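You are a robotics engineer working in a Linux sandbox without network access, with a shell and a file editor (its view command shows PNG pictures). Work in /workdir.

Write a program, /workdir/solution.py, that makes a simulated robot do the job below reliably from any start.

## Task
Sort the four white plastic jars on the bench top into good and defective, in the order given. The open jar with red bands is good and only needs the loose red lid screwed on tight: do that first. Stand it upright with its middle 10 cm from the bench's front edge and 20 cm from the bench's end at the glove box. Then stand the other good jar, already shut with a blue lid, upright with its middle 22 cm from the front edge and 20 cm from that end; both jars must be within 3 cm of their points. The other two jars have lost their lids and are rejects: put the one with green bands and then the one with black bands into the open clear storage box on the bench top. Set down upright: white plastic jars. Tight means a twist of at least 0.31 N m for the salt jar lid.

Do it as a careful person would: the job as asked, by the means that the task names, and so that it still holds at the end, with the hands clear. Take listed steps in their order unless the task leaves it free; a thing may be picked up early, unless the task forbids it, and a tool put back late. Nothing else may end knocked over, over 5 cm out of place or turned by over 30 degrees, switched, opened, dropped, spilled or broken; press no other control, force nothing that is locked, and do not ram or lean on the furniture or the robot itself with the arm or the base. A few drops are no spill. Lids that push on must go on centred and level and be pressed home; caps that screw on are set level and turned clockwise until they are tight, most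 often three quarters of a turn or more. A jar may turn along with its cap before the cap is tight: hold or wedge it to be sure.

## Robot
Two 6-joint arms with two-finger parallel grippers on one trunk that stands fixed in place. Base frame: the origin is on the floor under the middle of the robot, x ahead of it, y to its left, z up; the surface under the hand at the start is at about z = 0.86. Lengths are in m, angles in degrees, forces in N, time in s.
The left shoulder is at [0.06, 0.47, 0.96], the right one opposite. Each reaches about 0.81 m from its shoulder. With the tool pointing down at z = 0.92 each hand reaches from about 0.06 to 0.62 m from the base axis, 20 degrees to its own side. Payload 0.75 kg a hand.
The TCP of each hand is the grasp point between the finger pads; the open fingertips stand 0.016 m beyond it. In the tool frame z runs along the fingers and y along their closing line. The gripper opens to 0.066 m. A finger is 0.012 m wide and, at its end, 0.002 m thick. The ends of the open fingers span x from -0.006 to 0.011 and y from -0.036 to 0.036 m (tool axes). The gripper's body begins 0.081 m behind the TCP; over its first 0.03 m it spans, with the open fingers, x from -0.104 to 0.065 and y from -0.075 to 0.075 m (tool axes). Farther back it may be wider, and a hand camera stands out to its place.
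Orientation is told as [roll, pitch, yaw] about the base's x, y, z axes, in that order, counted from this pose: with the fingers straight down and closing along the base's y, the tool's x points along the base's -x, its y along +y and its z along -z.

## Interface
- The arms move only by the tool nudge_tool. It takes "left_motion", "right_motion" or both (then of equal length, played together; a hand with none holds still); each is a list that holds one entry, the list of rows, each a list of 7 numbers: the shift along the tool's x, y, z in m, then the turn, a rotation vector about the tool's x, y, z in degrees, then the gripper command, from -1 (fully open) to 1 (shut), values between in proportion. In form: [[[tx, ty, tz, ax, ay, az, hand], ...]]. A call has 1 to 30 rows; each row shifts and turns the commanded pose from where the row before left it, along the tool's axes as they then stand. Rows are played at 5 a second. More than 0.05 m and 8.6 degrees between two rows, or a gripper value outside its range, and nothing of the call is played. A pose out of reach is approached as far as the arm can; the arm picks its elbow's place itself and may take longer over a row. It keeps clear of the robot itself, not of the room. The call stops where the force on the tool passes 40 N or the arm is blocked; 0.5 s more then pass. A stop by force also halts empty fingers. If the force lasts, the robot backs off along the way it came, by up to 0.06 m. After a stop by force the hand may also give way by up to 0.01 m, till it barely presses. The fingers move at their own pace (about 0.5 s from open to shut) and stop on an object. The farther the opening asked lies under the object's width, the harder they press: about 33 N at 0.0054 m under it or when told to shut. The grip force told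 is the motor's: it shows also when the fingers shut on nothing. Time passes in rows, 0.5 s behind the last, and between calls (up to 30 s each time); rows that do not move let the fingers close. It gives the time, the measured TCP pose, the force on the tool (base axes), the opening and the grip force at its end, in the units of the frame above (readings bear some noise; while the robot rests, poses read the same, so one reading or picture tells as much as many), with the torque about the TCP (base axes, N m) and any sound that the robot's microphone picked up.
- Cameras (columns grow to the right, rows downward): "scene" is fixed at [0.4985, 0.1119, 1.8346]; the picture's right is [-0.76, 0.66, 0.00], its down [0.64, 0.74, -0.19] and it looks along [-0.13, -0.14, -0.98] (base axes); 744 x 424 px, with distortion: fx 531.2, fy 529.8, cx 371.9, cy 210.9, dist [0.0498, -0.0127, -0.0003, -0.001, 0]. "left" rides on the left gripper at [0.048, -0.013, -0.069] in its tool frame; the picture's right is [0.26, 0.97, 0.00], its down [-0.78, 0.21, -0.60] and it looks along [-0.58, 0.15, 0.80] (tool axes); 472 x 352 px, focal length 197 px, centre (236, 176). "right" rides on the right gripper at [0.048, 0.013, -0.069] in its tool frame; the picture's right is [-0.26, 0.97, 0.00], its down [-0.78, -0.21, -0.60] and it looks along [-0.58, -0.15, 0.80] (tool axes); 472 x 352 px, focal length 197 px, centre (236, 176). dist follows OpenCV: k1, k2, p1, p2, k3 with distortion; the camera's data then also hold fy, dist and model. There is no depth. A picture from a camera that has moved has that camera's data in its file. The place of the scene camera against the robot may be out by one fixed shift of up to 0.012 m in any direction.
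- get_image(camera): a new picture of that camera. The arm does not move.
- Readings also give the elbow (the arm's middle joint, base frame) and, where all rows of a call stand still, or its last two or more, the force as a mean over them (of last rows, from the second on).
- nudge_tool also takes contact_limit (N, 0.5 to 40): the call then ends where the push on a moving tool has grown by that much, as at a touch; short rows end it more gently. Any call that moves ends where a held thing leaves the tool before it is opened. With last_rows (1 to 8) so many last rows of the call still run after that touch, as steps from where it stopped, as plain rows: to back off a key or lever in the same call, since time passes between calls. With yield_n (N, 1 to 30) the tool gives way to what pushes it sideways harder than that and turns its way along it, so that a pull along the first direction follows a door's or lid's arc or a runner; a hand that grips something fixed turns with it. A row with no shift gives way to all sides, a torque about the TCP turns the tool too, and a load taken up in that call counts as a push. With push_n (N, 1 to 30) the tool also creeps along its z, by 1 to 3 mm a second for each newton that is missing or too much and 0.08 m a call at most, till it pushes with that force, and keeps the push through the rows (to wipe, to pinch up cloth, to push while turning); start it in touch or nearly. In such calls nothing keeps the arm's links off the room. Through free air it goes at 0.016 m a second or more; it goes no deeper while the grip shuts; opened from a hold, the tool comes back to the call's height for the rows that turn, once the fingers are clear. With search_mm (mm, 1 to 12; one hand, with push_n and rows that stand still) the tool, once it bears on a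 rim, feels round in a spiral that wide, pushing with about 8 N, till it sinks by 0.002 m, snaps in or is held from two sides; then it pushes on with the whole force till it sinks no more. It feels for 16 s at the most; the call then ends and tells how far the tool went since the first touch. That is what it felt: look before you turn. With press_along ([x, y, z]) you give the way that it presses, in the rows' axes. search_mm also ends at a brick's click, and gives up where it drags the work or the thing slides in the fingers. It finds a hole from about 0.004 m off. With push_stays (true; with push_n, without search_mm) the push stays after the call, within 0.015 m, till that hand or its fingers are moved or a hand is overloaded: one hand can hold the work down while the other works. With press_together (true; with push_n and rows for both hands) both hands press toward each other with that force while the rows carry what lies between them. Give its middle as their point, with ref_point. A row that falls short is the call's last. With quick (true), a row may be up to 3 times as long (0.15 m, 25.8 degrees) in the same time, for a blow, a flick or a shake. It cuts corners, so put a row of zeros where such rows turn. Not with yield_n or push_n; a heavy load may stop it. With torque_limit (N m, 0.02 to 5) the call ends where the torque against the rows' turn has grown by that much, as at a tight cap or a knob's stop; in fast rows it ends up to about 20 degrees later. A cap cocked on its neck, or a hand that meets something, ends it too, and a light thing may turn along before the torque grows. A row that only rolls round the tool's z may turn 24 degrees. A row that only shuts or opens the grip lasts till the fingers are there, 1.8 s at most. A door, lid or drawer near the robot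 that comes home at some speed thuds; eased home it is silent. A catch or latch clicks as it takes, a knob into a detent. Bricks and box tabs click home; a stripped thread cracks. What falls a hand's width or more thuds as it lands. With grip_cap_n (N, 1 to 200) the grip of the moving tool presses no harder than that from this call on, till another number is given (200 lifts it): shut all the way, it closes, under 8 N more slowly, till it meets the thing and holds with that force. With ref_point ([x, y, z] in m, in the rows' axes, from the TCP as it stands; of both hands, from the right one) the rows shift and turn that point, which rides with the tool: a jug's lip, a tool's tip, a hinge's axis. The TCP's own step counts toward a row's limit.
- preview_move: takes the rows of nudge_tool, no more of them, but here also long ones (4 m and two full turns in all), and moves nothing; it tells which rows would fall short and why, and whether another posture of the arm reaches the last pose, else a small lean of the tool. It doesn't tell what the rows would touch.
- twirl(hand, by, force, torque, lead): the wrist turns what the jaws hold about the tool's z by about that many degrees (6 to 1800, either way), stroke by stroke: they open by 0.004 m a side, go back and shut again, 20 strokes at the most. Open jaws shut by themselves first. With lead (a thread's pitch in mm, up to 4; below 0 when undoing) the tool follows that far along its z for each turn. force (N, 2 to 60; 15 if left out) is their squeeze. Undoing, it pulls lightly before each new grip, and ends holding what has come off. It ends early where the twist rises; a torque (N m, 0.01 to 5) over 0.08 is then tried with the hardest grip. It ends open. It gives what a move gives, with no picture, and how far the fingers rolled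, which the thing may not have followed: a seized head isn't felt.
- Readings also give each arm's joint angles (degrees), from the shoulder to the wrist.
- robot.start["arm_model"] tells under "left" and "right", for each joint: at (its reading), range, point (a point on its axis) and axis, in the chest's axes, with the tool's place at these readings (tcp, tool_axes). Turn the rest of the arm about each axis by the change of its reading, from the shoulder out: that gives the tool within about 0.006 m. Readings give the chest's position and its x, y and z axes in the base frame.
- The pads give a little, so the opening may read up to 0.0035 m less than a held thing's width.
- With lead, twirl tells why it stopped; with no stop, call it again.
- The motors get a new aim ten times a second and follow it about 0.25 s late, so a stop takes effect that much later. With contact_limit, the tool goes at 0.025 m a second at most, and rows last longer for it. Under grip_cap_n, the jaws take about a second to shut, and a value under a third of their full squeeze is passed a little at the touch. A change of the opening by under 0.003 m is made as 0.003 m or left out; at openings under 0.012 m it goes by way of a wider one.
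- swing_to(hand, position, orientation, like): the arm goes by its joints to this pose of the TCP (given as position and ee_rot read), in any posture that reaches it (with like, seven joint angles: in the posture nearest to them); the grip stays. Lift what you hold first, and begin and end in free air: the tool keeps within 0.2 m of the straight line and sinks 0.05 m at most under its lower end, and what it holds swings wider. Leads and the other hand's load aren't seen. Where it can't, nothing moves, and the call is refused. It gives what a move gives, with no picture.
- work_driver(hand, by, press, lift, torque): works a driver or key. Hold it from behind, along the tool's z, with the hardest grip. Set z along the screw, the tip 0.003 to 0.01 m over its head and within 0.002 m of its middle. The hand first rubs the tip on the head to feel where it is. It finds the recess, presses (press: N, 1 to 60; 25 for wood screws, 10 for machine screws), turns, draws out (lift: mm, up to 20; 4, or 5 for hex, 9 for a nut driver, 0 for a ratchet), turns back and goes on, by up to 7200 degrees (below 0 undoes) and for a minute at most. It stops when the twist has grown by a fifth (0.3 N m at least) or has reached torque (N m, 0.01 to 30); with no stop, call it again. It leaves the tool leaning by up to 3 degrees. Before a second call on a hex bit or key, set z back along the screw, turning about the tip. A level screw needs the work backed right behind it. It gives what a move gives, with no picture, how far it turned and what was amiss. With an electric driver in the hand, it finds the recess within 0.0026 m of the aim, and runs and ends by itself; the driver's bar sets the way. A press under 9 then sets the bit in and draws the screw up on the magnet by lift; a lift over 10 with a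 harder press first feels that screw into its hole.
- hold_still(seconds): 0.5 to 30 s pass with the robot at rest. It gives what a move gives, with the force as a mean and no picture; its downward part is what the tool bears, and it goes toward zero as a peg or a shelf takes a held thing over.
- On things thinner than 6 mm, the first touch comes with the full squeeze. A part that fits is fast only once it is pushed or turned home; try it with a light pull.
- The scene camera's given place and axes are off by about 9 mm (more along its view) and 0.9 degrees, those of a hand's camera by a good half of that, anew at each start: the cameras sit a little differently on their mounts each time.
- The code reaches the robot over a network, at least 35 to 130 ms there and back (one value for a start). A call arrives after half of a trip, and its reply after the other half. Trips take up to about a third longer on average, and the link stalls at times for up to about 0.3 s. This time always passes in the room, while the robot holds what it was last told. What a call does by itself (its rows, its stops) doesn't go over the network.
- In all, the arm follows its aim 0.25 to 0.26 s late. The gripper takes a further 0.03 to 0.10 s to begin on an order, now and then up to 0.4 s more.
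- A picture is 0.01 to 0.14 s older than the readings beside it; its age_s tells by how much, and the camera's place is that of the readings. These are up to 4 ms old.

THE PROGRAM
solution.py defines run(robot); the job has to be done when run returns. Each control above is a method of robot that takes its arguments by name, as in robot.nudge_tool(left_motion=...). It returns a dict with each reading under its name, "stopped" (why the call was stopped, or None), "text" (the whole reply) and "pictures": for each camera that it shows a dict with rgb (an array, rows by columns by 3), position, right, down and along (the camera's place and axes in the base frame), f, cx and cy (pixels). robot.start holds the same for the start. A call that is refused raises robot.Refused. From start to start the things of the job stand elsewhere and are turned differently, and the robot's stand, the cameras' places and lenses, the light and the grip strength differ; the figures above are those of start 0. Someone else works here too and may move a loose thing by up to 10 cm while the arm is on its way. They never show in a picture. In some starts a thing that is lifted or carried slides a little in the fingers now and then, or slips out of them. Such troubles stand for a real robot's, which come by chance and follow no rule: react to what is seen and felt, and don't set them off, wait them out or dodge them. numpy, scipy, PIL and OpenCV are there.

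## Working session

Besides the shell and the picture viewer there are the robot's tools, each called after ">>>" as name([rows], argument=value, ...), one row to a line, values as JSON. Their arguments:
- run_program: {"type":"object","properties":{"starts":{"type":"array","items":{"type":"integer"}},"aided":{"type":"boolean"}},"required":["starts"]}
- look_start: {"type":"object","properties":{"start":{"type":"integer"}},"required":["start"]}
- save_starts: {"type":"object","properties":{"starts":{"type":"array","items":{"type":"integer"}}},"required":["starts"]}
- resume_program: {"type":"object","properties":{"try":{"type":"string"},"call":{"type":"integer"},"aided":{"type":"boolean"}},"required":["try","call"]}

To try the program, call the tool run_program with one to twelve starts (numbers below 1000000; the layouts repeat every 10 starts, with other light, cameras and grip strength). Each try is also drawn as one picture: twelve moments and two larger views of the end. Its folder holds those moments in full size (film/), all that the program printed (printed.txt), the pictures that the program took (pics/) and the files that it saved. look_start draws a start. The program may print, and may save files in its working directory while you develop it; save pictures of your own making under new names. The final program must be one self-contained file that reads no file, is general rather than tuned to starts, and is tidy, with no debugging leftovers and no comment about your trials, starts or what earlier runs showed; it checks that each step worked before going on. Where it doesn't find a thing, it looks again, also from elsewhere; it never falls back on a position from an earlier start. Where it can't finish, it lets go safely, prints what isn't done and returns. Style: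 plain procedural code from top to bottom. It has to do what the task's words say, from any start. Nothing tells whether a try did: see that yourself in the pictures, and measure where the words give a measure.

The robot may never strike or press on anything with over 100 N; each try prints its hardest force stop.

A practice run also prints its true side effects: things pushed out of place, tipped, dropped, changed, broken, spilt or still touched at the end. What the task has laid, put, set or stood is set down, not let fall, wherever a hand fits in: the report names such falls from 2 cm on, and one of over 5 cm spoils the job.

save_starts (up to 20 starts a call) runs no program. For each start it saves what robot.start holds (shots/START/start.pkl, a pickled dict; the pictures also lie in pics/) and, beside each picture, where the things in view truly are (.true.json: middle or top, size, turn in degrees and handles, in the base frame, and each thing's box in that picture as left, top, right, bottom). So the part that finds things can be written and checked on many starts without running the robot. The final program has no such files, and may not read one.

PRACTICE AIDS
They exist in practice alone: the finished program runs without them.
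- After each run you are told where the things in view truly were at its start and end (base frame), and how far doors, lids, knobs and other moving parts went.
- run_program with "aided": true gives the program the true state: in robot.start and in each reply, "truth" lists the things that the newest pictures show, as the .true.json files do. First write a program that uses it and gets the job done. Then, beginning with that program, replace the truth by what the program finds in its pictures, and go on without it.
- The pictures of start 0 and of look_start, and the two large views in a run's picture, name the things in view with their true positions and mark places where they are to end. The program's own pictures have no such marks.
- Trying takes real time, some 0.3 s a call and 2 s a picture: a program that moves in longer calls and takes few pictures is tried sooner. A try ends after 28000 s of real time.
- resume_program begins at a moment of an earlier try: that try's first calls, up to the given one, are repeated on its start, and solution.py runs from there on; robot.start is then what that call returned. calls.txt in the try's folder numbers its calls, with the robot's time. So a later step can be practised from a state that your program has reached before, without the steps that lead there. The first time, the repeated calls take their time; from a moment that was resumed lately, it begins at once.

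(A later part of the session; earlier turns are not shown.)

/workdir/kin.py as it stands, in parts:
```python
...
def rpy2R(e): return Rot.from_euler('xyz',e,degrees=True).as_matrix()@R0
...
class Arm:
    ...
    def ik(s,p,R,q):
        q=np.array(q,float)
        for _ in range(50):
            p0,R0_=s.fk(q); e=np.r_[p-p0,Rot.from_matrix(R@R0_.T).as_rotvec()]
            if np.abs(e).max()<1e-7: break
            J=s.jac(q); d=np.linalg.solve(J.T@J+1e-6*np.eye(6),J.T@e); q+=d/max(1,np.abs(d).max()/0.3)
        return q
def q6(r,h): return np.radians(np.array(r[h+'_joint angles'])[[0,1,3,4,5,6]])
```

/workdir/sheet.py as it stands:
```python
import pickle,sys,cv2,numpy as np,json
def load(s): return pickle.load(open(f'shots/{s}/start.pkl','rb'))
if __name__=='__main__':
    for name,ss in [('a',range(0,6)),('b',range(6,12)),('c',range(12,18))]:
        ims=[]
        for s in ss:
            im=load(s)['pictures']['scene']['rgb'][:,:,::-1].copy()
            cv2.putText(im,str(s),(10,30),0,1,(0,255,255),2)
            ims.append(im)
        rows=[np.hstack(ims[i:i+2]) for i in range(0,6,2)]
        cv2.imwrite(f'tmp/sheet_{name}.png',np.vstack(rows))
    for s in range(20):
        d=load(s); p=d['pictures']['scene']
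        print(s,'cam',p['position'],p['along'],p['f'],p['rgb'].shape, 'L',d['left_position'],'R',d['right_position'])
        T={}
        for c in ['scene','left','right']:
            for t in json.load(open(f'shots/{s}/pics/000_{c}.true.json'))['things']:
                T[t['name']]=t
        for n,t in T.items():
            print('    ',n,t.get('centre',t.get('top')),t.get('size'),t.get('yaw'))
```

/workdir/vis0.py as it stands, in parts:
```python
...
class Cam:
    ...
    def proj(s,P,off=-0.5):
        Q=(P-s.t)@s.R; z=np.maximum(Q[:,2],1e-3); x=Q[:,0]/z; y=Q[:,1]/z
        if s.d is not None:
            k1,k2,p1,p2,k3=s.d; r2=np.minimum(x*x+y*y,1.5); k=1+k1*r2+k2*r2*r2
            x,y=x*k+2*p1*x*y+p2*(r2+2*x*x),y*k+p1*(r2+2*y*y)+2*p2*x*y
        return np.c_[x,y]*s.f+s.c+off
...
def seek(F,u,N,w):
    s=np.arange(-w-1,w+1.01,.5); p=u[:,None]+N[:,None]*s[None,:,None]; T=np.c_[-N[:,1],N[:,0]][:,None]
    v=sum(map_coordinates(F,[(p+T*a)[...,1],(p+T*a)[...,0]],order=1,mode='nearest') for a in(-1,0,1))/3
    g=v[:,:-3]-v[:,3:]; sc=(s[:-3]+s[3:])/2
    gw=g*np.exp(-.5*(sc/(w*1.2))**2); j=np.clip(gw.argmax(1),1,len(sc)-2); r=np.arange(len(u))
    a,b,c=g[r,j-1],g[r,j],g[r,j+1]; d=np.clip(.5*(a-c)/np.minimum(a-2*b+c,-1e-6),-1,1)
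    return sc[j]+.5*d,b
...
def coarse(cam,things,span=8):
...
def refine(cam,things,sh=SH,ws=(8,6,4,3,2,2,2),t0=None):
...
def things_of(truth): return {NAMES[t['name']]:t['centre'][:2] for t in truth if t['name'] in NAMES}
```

View /workdir/tmp/h.png

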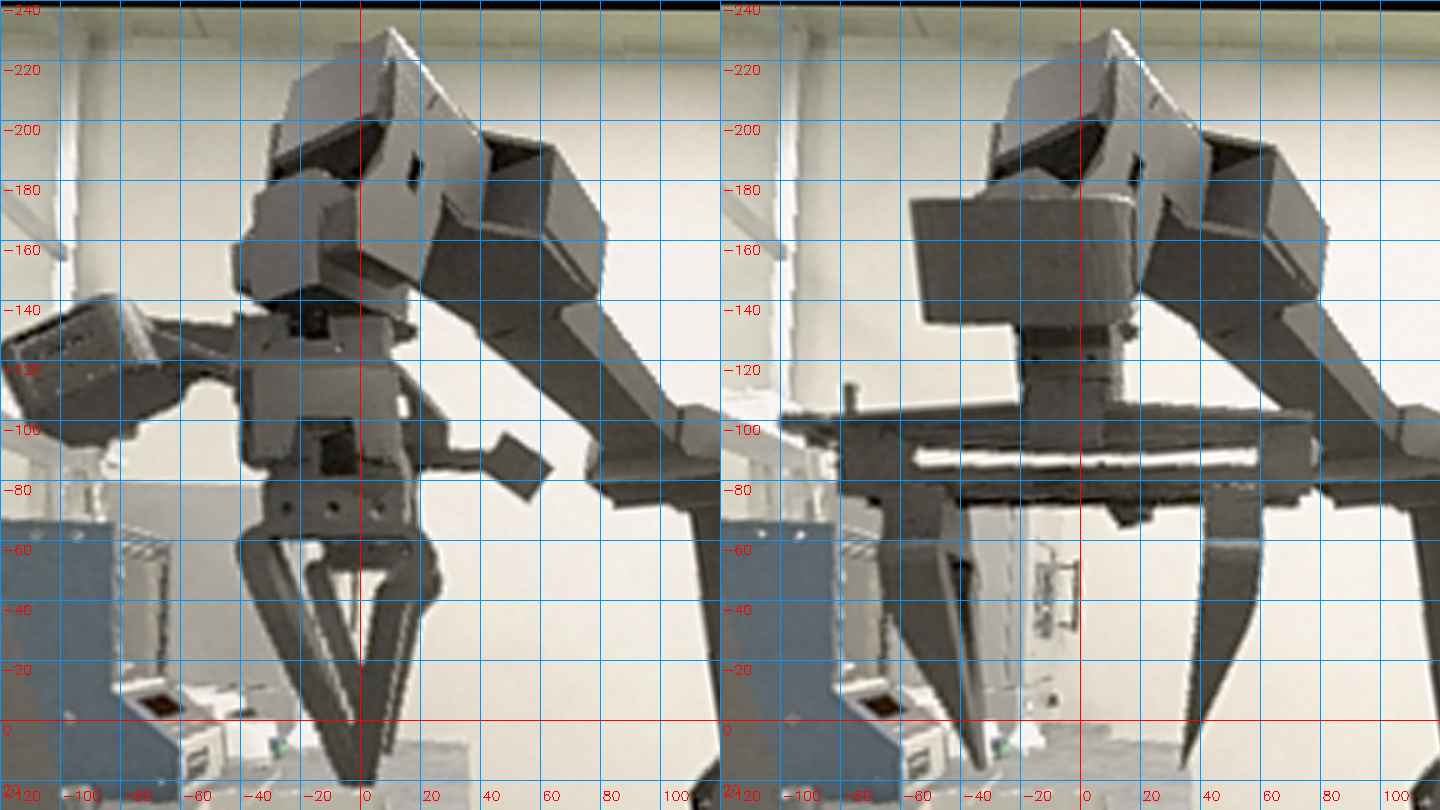

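```bash
cd /workdir
cat > an7.py <<'E'
from vis0 import *
from kin import *
from sheet import load
from scipy.optimize import least_squares
np.set_printoptions(precision=2,suppress=True,linewidth=200,floatmode='fixed',sign=' ')
NOM={'left':(np.array([47.65,-12.58,-69.62])/1e3,Rot.from_matrix(np.array([[0.2563, 0.9666, 0.0006], [-0.7755, 0.206, -0.5968], [-0.577, 0.1525, 0.8024]]).T).as_matrix()),'right':(np.array([47.86,12.69,-68.8])/1e3,Rot.from_matrix(np.array([[-0.2559, 0.9667, 0.0004], [-0.7756, -0.2051, -0.5969], [-0.577, -0.1531, 0.8023]]).T).as_matrix())}
def pts(F,h):
    out=[]
    for i,s in enumerate((1,-1)):
        P=F[i]*[1,s,1]+[0,s*h,0]
        for k in range(3):
            t=np.linspace(.0,.9,16) if k==0 else np.linspace(.25,.75,6) if k==1 else np.linspace(.1,1,16)
            out.append((P[k]+(P[k+1]-P[k])*t[:,None],P[k],P[k+1],P.mean(0)))
    return out
def geo(cam,F):
    X=[];N=[]
    for x,a,b,c in pts(F,cam.half):
        u=cam.proj(np.array([a,b,c])); t=u[1]-u[0]; n=np.array([t[1],-t[0]])/np.linalg.norm(t)
        if n@(u[2]-u[0])>0: n=-n
        X.append(x);N.append(np.tile(n,(len(x),1)))
    return np.vstack(X),np.vstack(N)
F=np.array([[[-.016,.014,-.015],[-.003,.001,.016],[.009,0,.016],[.019,.0033,-.015]]]*2)
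cams=[];X6=[];K=[];H=[]
known={('0','left'):[2.37,-3.42,2.62,-.63,.29],('0','right'):[3.03,-3.66,-.15,.71,.26],('1','left'):[-.73,2.0,2.14,-.26,-.28],('1','right'):[3.49,-8.21,-.35,-.08,.14],('10','left'):[3.93,3.15,-2.23,.68,.10],('10','right'):[1.94,4.12,-5.19,-.34,.24],('2','left'):[-3.0,3.35,1.9,-.69,-.56],('2','right'):[5.4,1.55,-1.6,.3,.06]}
def add(p,h,half,g):
    c=Cam(p); c.h_=h; c.half=half; c.g=g; c.G=-np.log(np.minimum(c.rgb.astype(np.float32).mean(2),110)+25); cams.append(c)
for s in range(20):
    for h in('left','right'):
        p=dict(load(s)['pictures'][h]); k=known.get((str(s),h)); K.append(k); H.append((s,h))
        if k:
            st,log=pickle.load(open(f'runs/00{6 if s==2 else 5}_start{s}/log.pkl','rb')); p['rgb']=np.percentile([q['rgb'] for hh,r,q in log if hh==h and r[h+'_opening']>.065],75,axis=0).astype(np.uint8)
        add(p,h,.033,len(K)-1)
        if s==2:
            for hh,r,q in log:
                if hh==h and .02<r[h+'_opening']<.06: add(q,h,r[h+'_opening']/2,len(K)-1)
X6=np.zeros((len(K),6))
def setm(c,x): c.t=NOM[c.h_][0]+x[:3]; c.R=Rot.from_rotvec(x[3:]).as_matrix()@NOM[c.h_][1]
for c in cams:
    if c.half<.033: continue
    G=cv2.GaussianBlur(c.G,(0,0),2); gx,gy=cv2.Sobel(G,-1,1,0),cv2.Sobel(G,-1,0,1); best=(-1e9,0)
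    setm(c,np.zeros(6)); X,N=geo(c,F)
    for a in np.arange(-12,13,1.5):
      for b in np.arange(-12,13,1.5):
        for d in(-6,0,6):
            x=np.r_[c.R@[a,b,d]/1e3,0,0,0]; c.t=NOM[c.h_][0]+x[:3]; u=c.proj(X).round().astype(int).clip(0,[471,351])
            sc=-(gx[u[:,1],u[:,0]]*N[:,0]+gy[u[:,1],u[:,0]]*N[:,1]).sum()
            if sc>best[0]: best=(sc,x)
    X6[c.g]=best[1]
F0=F.copy()
for w in(10,8,5,3,2,2):
    for c in cams:
        setm(c,X6[c.g]); X,N=geo(c,F); u=c.proj(X); e,g=seek(c.G,u,N,w); c.obs=(u+N*e[:,None],N,np.clip(g/.2,0,1))
    def res(v):
        Fv=v[:24].reshape(2,4,3); out=[]; xs=v[24:].reshape(-1,6); PP={h:np.vstack([p[0] for p in pts(Fv,h)]) for h in set(c.half for c in cams)}
        for c in cams:
            setm(c,xs[c.g]); e=((c.proj(PP[c.half])-c.obs[0])*c.obs[1]).sum(1)*c.obs[2]/(w/4); out.append(np.sign(e)*np.sqrt(np.log1p(e*e)))
        for x,k in zip(xs,K):
            out.append(x/np.array([.004]*3+[.007]*3))
            if k: out.append((x[:5]-np.array(k)/[1e3,1e3,1e3,57,57])/[.0007,.0007,.001,.002,.002])
        out.append(((Fv-F0)/np.array([[.01,.01,.00001],[.003,.002,.002],[.003,.0003,.002],[.01,.003,.00001]])).ravel())
        return np.concatenate(out)
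    v=least_squares(res,np.r_[F.ravel(),X6.ravel()],x_scale=.001,max_nfev=6).x
    F=v[:24].reshape(2,4,3); X6=v[24:].reshape(-1,6)
print(F*1e3)
for c in cams:
    setm(c,X6[c.g]); X,N=geo(c,F); e,g=seek(c.G,c.proj(X),N,2)
    if K[c.g] or np.median(abs(e))>.2: print(H[c.g],c.half,X6[c.g]*[1e3,1e3,1e3,57,57,57],K[c.g],'%.2f'%np.median(abs(e)))
A=X6*[1e3,1e3,1e3,57,57,57]; print(A.mean(0),A.std(0),abs(A).max(0))
E
python3 an7.py
python3 - <<'E'
import pickle
from kin import *
np.set_printoptions(precision=2,suppress=True,linewidth=200,floatmode='fixed',sign=' ')
st,log=pickle.load(open('runs/006_start2/log.pkl','rb')); D=pickle.load(open('runs/006_start2/dead.pkl','rb'))
for i in range(0,len(D),4):
    h=D[i][0]; A=Arm(st['arm_model'][h],np.array(st['chest position'])); E=[];S=[]
    for _,last,q,r in D[i:i+4]:
        E.append(np.degrees(A.ik(np.array(r[h+'_position']),rpy2R(r[h+'_ee_rot']),q6(r,h))-q)); S.append(np.sign(np.round(q-last,4)))
    E=np.array(E);S=np.array(S); up=(E*(S>0)).sum(0)/(S>0).sum(0); dn=(E*(S<0)).sum(0)/(S<0).sum(0)
    print(h[0],np.degrees(q).round().astype(int),'bias',(up+dn)/2,'half',(dn-up)/2)
E
```

```text
[[[-25.69  12.49 -15.00]
  [ -1.06  -0.97  12.85]
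  [  7.78   0.80  17.97]
  [ 14.54  14.82 -15.00]]

 [[-12.09   3.09 -15.00]
  [ -1.31   0.16  15.65]
  [  8.44   0.53  16.56]
  [ 15.02  13.96 -15.00]]]
(0, 'left') 0.033 [ 2.53 -3.63  2.66 -0.54  0.28 -0.45] [2.37, -3.42, 2.62, -0.63, 0.29] 0.10
(0, 'right') 0.033 [ 3.17 -4.31 -0.14  0.70  0.26  0.13] [3.03, -3.66, -0.15, 0.71, 0.26] 0.10
(1, 'left') 0.033 [-0.47  1.64  1.26 -0.25 -0.31 -0.16] [-0.73, 2.0, 2.14, -0.26, -0.28] 0.14
(1, 'right') 0.033 [ 3.94 -8.22 -0.89 -0.08  0.14  0.52] [3.49, -8.21, -0.35, -0.08, 0.14] 0.07
(2, 'left') 0.033 [-3.22  3.41  0.85 -0.57 -0.59 -0.17] [-3.0, 3.35, 1.9, -0.69, -0.56] 0.18
(2, 'left') 0.02645 [-3.22  3.41  0.85 -0.57 -0.59 -0.17] [-3.0, 3.35, 1.9, -0.69, -0.56] 0.21
(2, 'left') 0.02 [-3.22  3.41  0.85 -0.57 -0.59 -0.17] [-3.0, 3.35, 1.9, -0.69, -0.56] 0.15
(2, 'left') 0.01295 [-3.22  3.41  0.85 -0.57 -0.59 -0.17] [-3.0, 3.35, 1.9, -0.69, -0.56] 0.21
(2, 'right') 0.033 [ 5.46  1.31 -1.53  0.33  0.04  0.02] [5.4, 1.55, -1.6, 0.3, 0.06] 0.16
(2, 'right') 0.02645 [ 5.46  1.31 -1.53  0.33  0.04  0.02] [5.4, 1.55, -1.6, 0.3, 0.06] 0.15
(2, 'right') 0.02 [ 5.46  1.31 -1.53  0.33  0.04  0.02] [5.4, 1.55, -1.6, 0.3, 0.06] 0.22
(2, 'right') 0.01295 [ 5.46  1.31 -1.53  0.33  0.04  0.02] [5.4, 1.55, -1.6, 0.3, 0.06] 0.22
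(5, 'left') 0.033 [-5.56 -2.39  6.09 -0.07 -0.39  0.19] None 0.23
(10, 'left') 0.033 [ 3.97  3.17 -2.39  0.62  0.08 -0.17] [3.93, 3.15, -2.23, 0.68, 0.1] 0.11
(10, 'right') 0.033 [ 1.38  4.42 -4.41 -0.39  0.21  1.27] [1.94, 4.12, -5.19, -0.34, 0.24] 0.13
(12, 'right') 0.033 [-0.33  2.40  6.94 -0.47  0.23  0.58] None 0.24
[-0.29 -0.27  0.37 -0.03  0.04  0.04] [ 3.71  3.37  4.37  0.33  0.27  0.35] [  7.28   9.13  14.01   0.70   0.61   1.27]
l [ 60  -9 106   2  85  -2] bias [-0.03  0.90  0.12 -0.02  0.08  0.01] half [ 0.05  0.88  0.34  0.25  0.30  0.14]
l [60 14 82  2 86 -2] bias [-0.03  1.20  0.47 -0.10 -0.04 -0.16] half [ 0.24  1.08  0.49  0.22  0.23  0.27]
l [ 60  39  43   2 100  -2] bias [-0.05  1.64 -0.11 -0.16  0.11 -0.07] half [ 0.13  0.98 -0.13  0.14  0.34  0.22]
l [60 14 84  2 54 -2] bias [-0.02  1.31  0.39  0.00  0.13 -0.05] half [ 0.32  1.18  0.62  0.32  0.06  0.35]
l [60 38 45  2 69 -2] bias [ 0.03  1.61  0.55 -0.10  0.14  0.06] half [ 0.18  1.18  0.57  0.28  0.09  0.28]
l [60 34 56  2 42 -2] bias [-0.07  1.64  0.53  0.04  0.22 -0.09] half [ 0.15  1.36  0.84  0.23  0.22  0.12]
l [ 60  17 105   2 -24  -2] bias [-0.06  1.43  0.35 -0.03  0.24  0.22] half [ 0.25  1.24  0.53  0.24  0.22 -0.12]
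l [ 60  -9 137   2 -31  -2] bias [ 0.04  0.69  0.60 -0.29  0.32 -0.05] half [ 0.17  0.90  0.58 -0.07  0.14  0.37]
l [ 73   8  95 -43  51  65] bias [ 0.03  1.17  0.39  0.19  0.17 -0.08] half [ 0.19  1.11  0.21  0.45  0.23  0.21]
l [ 47   8  95  48  51 -69] bias [-0.04  1.09  0.56  0.00  0.05 -0.25] half [ 0.16  1.12  0.52  0.34  0.22  0.09]
r [ 60  -9 106   2  85  -2] bias [-0.00  0.57  0.65 -0.02  0.07 -0.00] half [ 0.13  0.91  0.69  0.15  0.21  0.14]
r [60 14 82  2 86 -2] bias [-0.02  1.25  0.13 -0.15  0.10 -0.15] half [ 0.12  1.05  0.17  0.27  0.29  0.20]
r [ 60  39  43   2 100  -2] bias [ 0.03  1.27  0.85 -0.07 -0.14  0.00] half [ 0.23  1.41  0.73  0.17 -0.05  0.28]
r [60 14 84  2 54 -2] bias [-0.03  1.24  0.39  0.14  0.17 -0.09] half [ 0.06  1.09  0.45  0.30  0.34 -0.01]
r [60 39 45  2 69 -2] bias [ 0.07  1.58 -0.09 -0.21  0.32  0.08] half [ 0.16  0.98  0.40  0.22  0.38  0.12]
r [60 34 56  2 43 -2] bias [ 0.04  1.60  0.50 -0.15  0.19  0.09] half [ 0.10  1.20  0.59  0.22  0.17  0.05]
r [ 60  17 105   2 -24  -2] bias [-0.09  1.35  0.33 -0.37  0.31  0.41] half [ 0.18  1.20  0.47 -0.07  0.33  0.18]
r [ 60  -8 137   2 -31  -2] bias [ 0.08  0.94  0.35  0.25  0.05 -0.21] half [ 0.16  0.85  0.46  0.12  0.17  0.40]
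r [ 47   8  95  48  51 -69] bias [-0.06  1.19  0.15 -0.34  0.22  0.16] half [ 0.16  1.08  0.52  0.32  0.26  0.06]
r [ 73   8  95 -43  51  65] bias [-0.03  1.09  0.49  0.18 -0.02  0.07] half [ 0.26  0.99  0.70  0.33  0.35  0.31]
```

```bash
cd /workdir; cat > an8.py <<'E'
from vis0 import *
from sheet import load
import json
CORNER={0:(.28,.45),1:(.23,.55),2:(.28,.45),3:(.28,.5),4:(.23,.45),5:(.23,.45),6:(.38,.45),7:(.23,.55),8:(.23,.55),9:(.23,.55)}
cams=[]
for s in range(20):
    th=things_of(json.load(open(f'shots/{s}/pics/000_scene.true.json'))['things']); c=Cam(load(s)['pictures']['scene']); c.dark[:]=0
    t0=c.t.copy(); coarse(c,th,3); f=refine(c,th); c.cor=np.array(CORNER[s%10]); cams.append(c)
ims=[]
for z in(.862,1.025,1.10):
    y,x=np.meshgrid(np.arange(.2,-1.2,-.001),np.arange(.6,.26,-.001)); acc=[]
    for c in cams:
        u=c.proj(np.c_[x.ravel()+c.cor[0],y.ravel()+c.cor[1],np.full(x.size,z)]).reshape(x.shape+(2,)).astype(np.float32)
        acc.append(cv2.remap(c.rgb[:,:,::-1].astype(np.float32),u[...,0],u[...,1],cv2.INTER_LINEAR,borderValue=(np.nan,)*3))
    im=np.nan_to_num(np.nanmedian(acc,0)).astype(np.uint8)
    for k in range(0,1400,100): cv2.line(im,(k,0),(k,340),(255,150,0),1); cv2.putText(im,'%.1f'%(.2-k/1e3),(k+2,335),0,.45,(0,0,255),1)
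    for k in range(0,340,100): cv2.line(im,(0,k),(1400,k),(255,150,0),1); cv2.putText(im,'%.1f'%(.6-k/1e3),(2,k+14),0,.45,(0,0,255),1)
    cv2.putText(im,'z=%.3f'%z,(1250,320),0,.7,(0,255,255),2); ims.append(im)
cv2.imwrite('tmp/h.png',np.vstack(ims))
E
python3 an8.py 2>&1 | grep -v -i warn | head
```

```text
  im=np.nan_to_num(np.nanmedian(acc,0)).astype(np.uint8)
```

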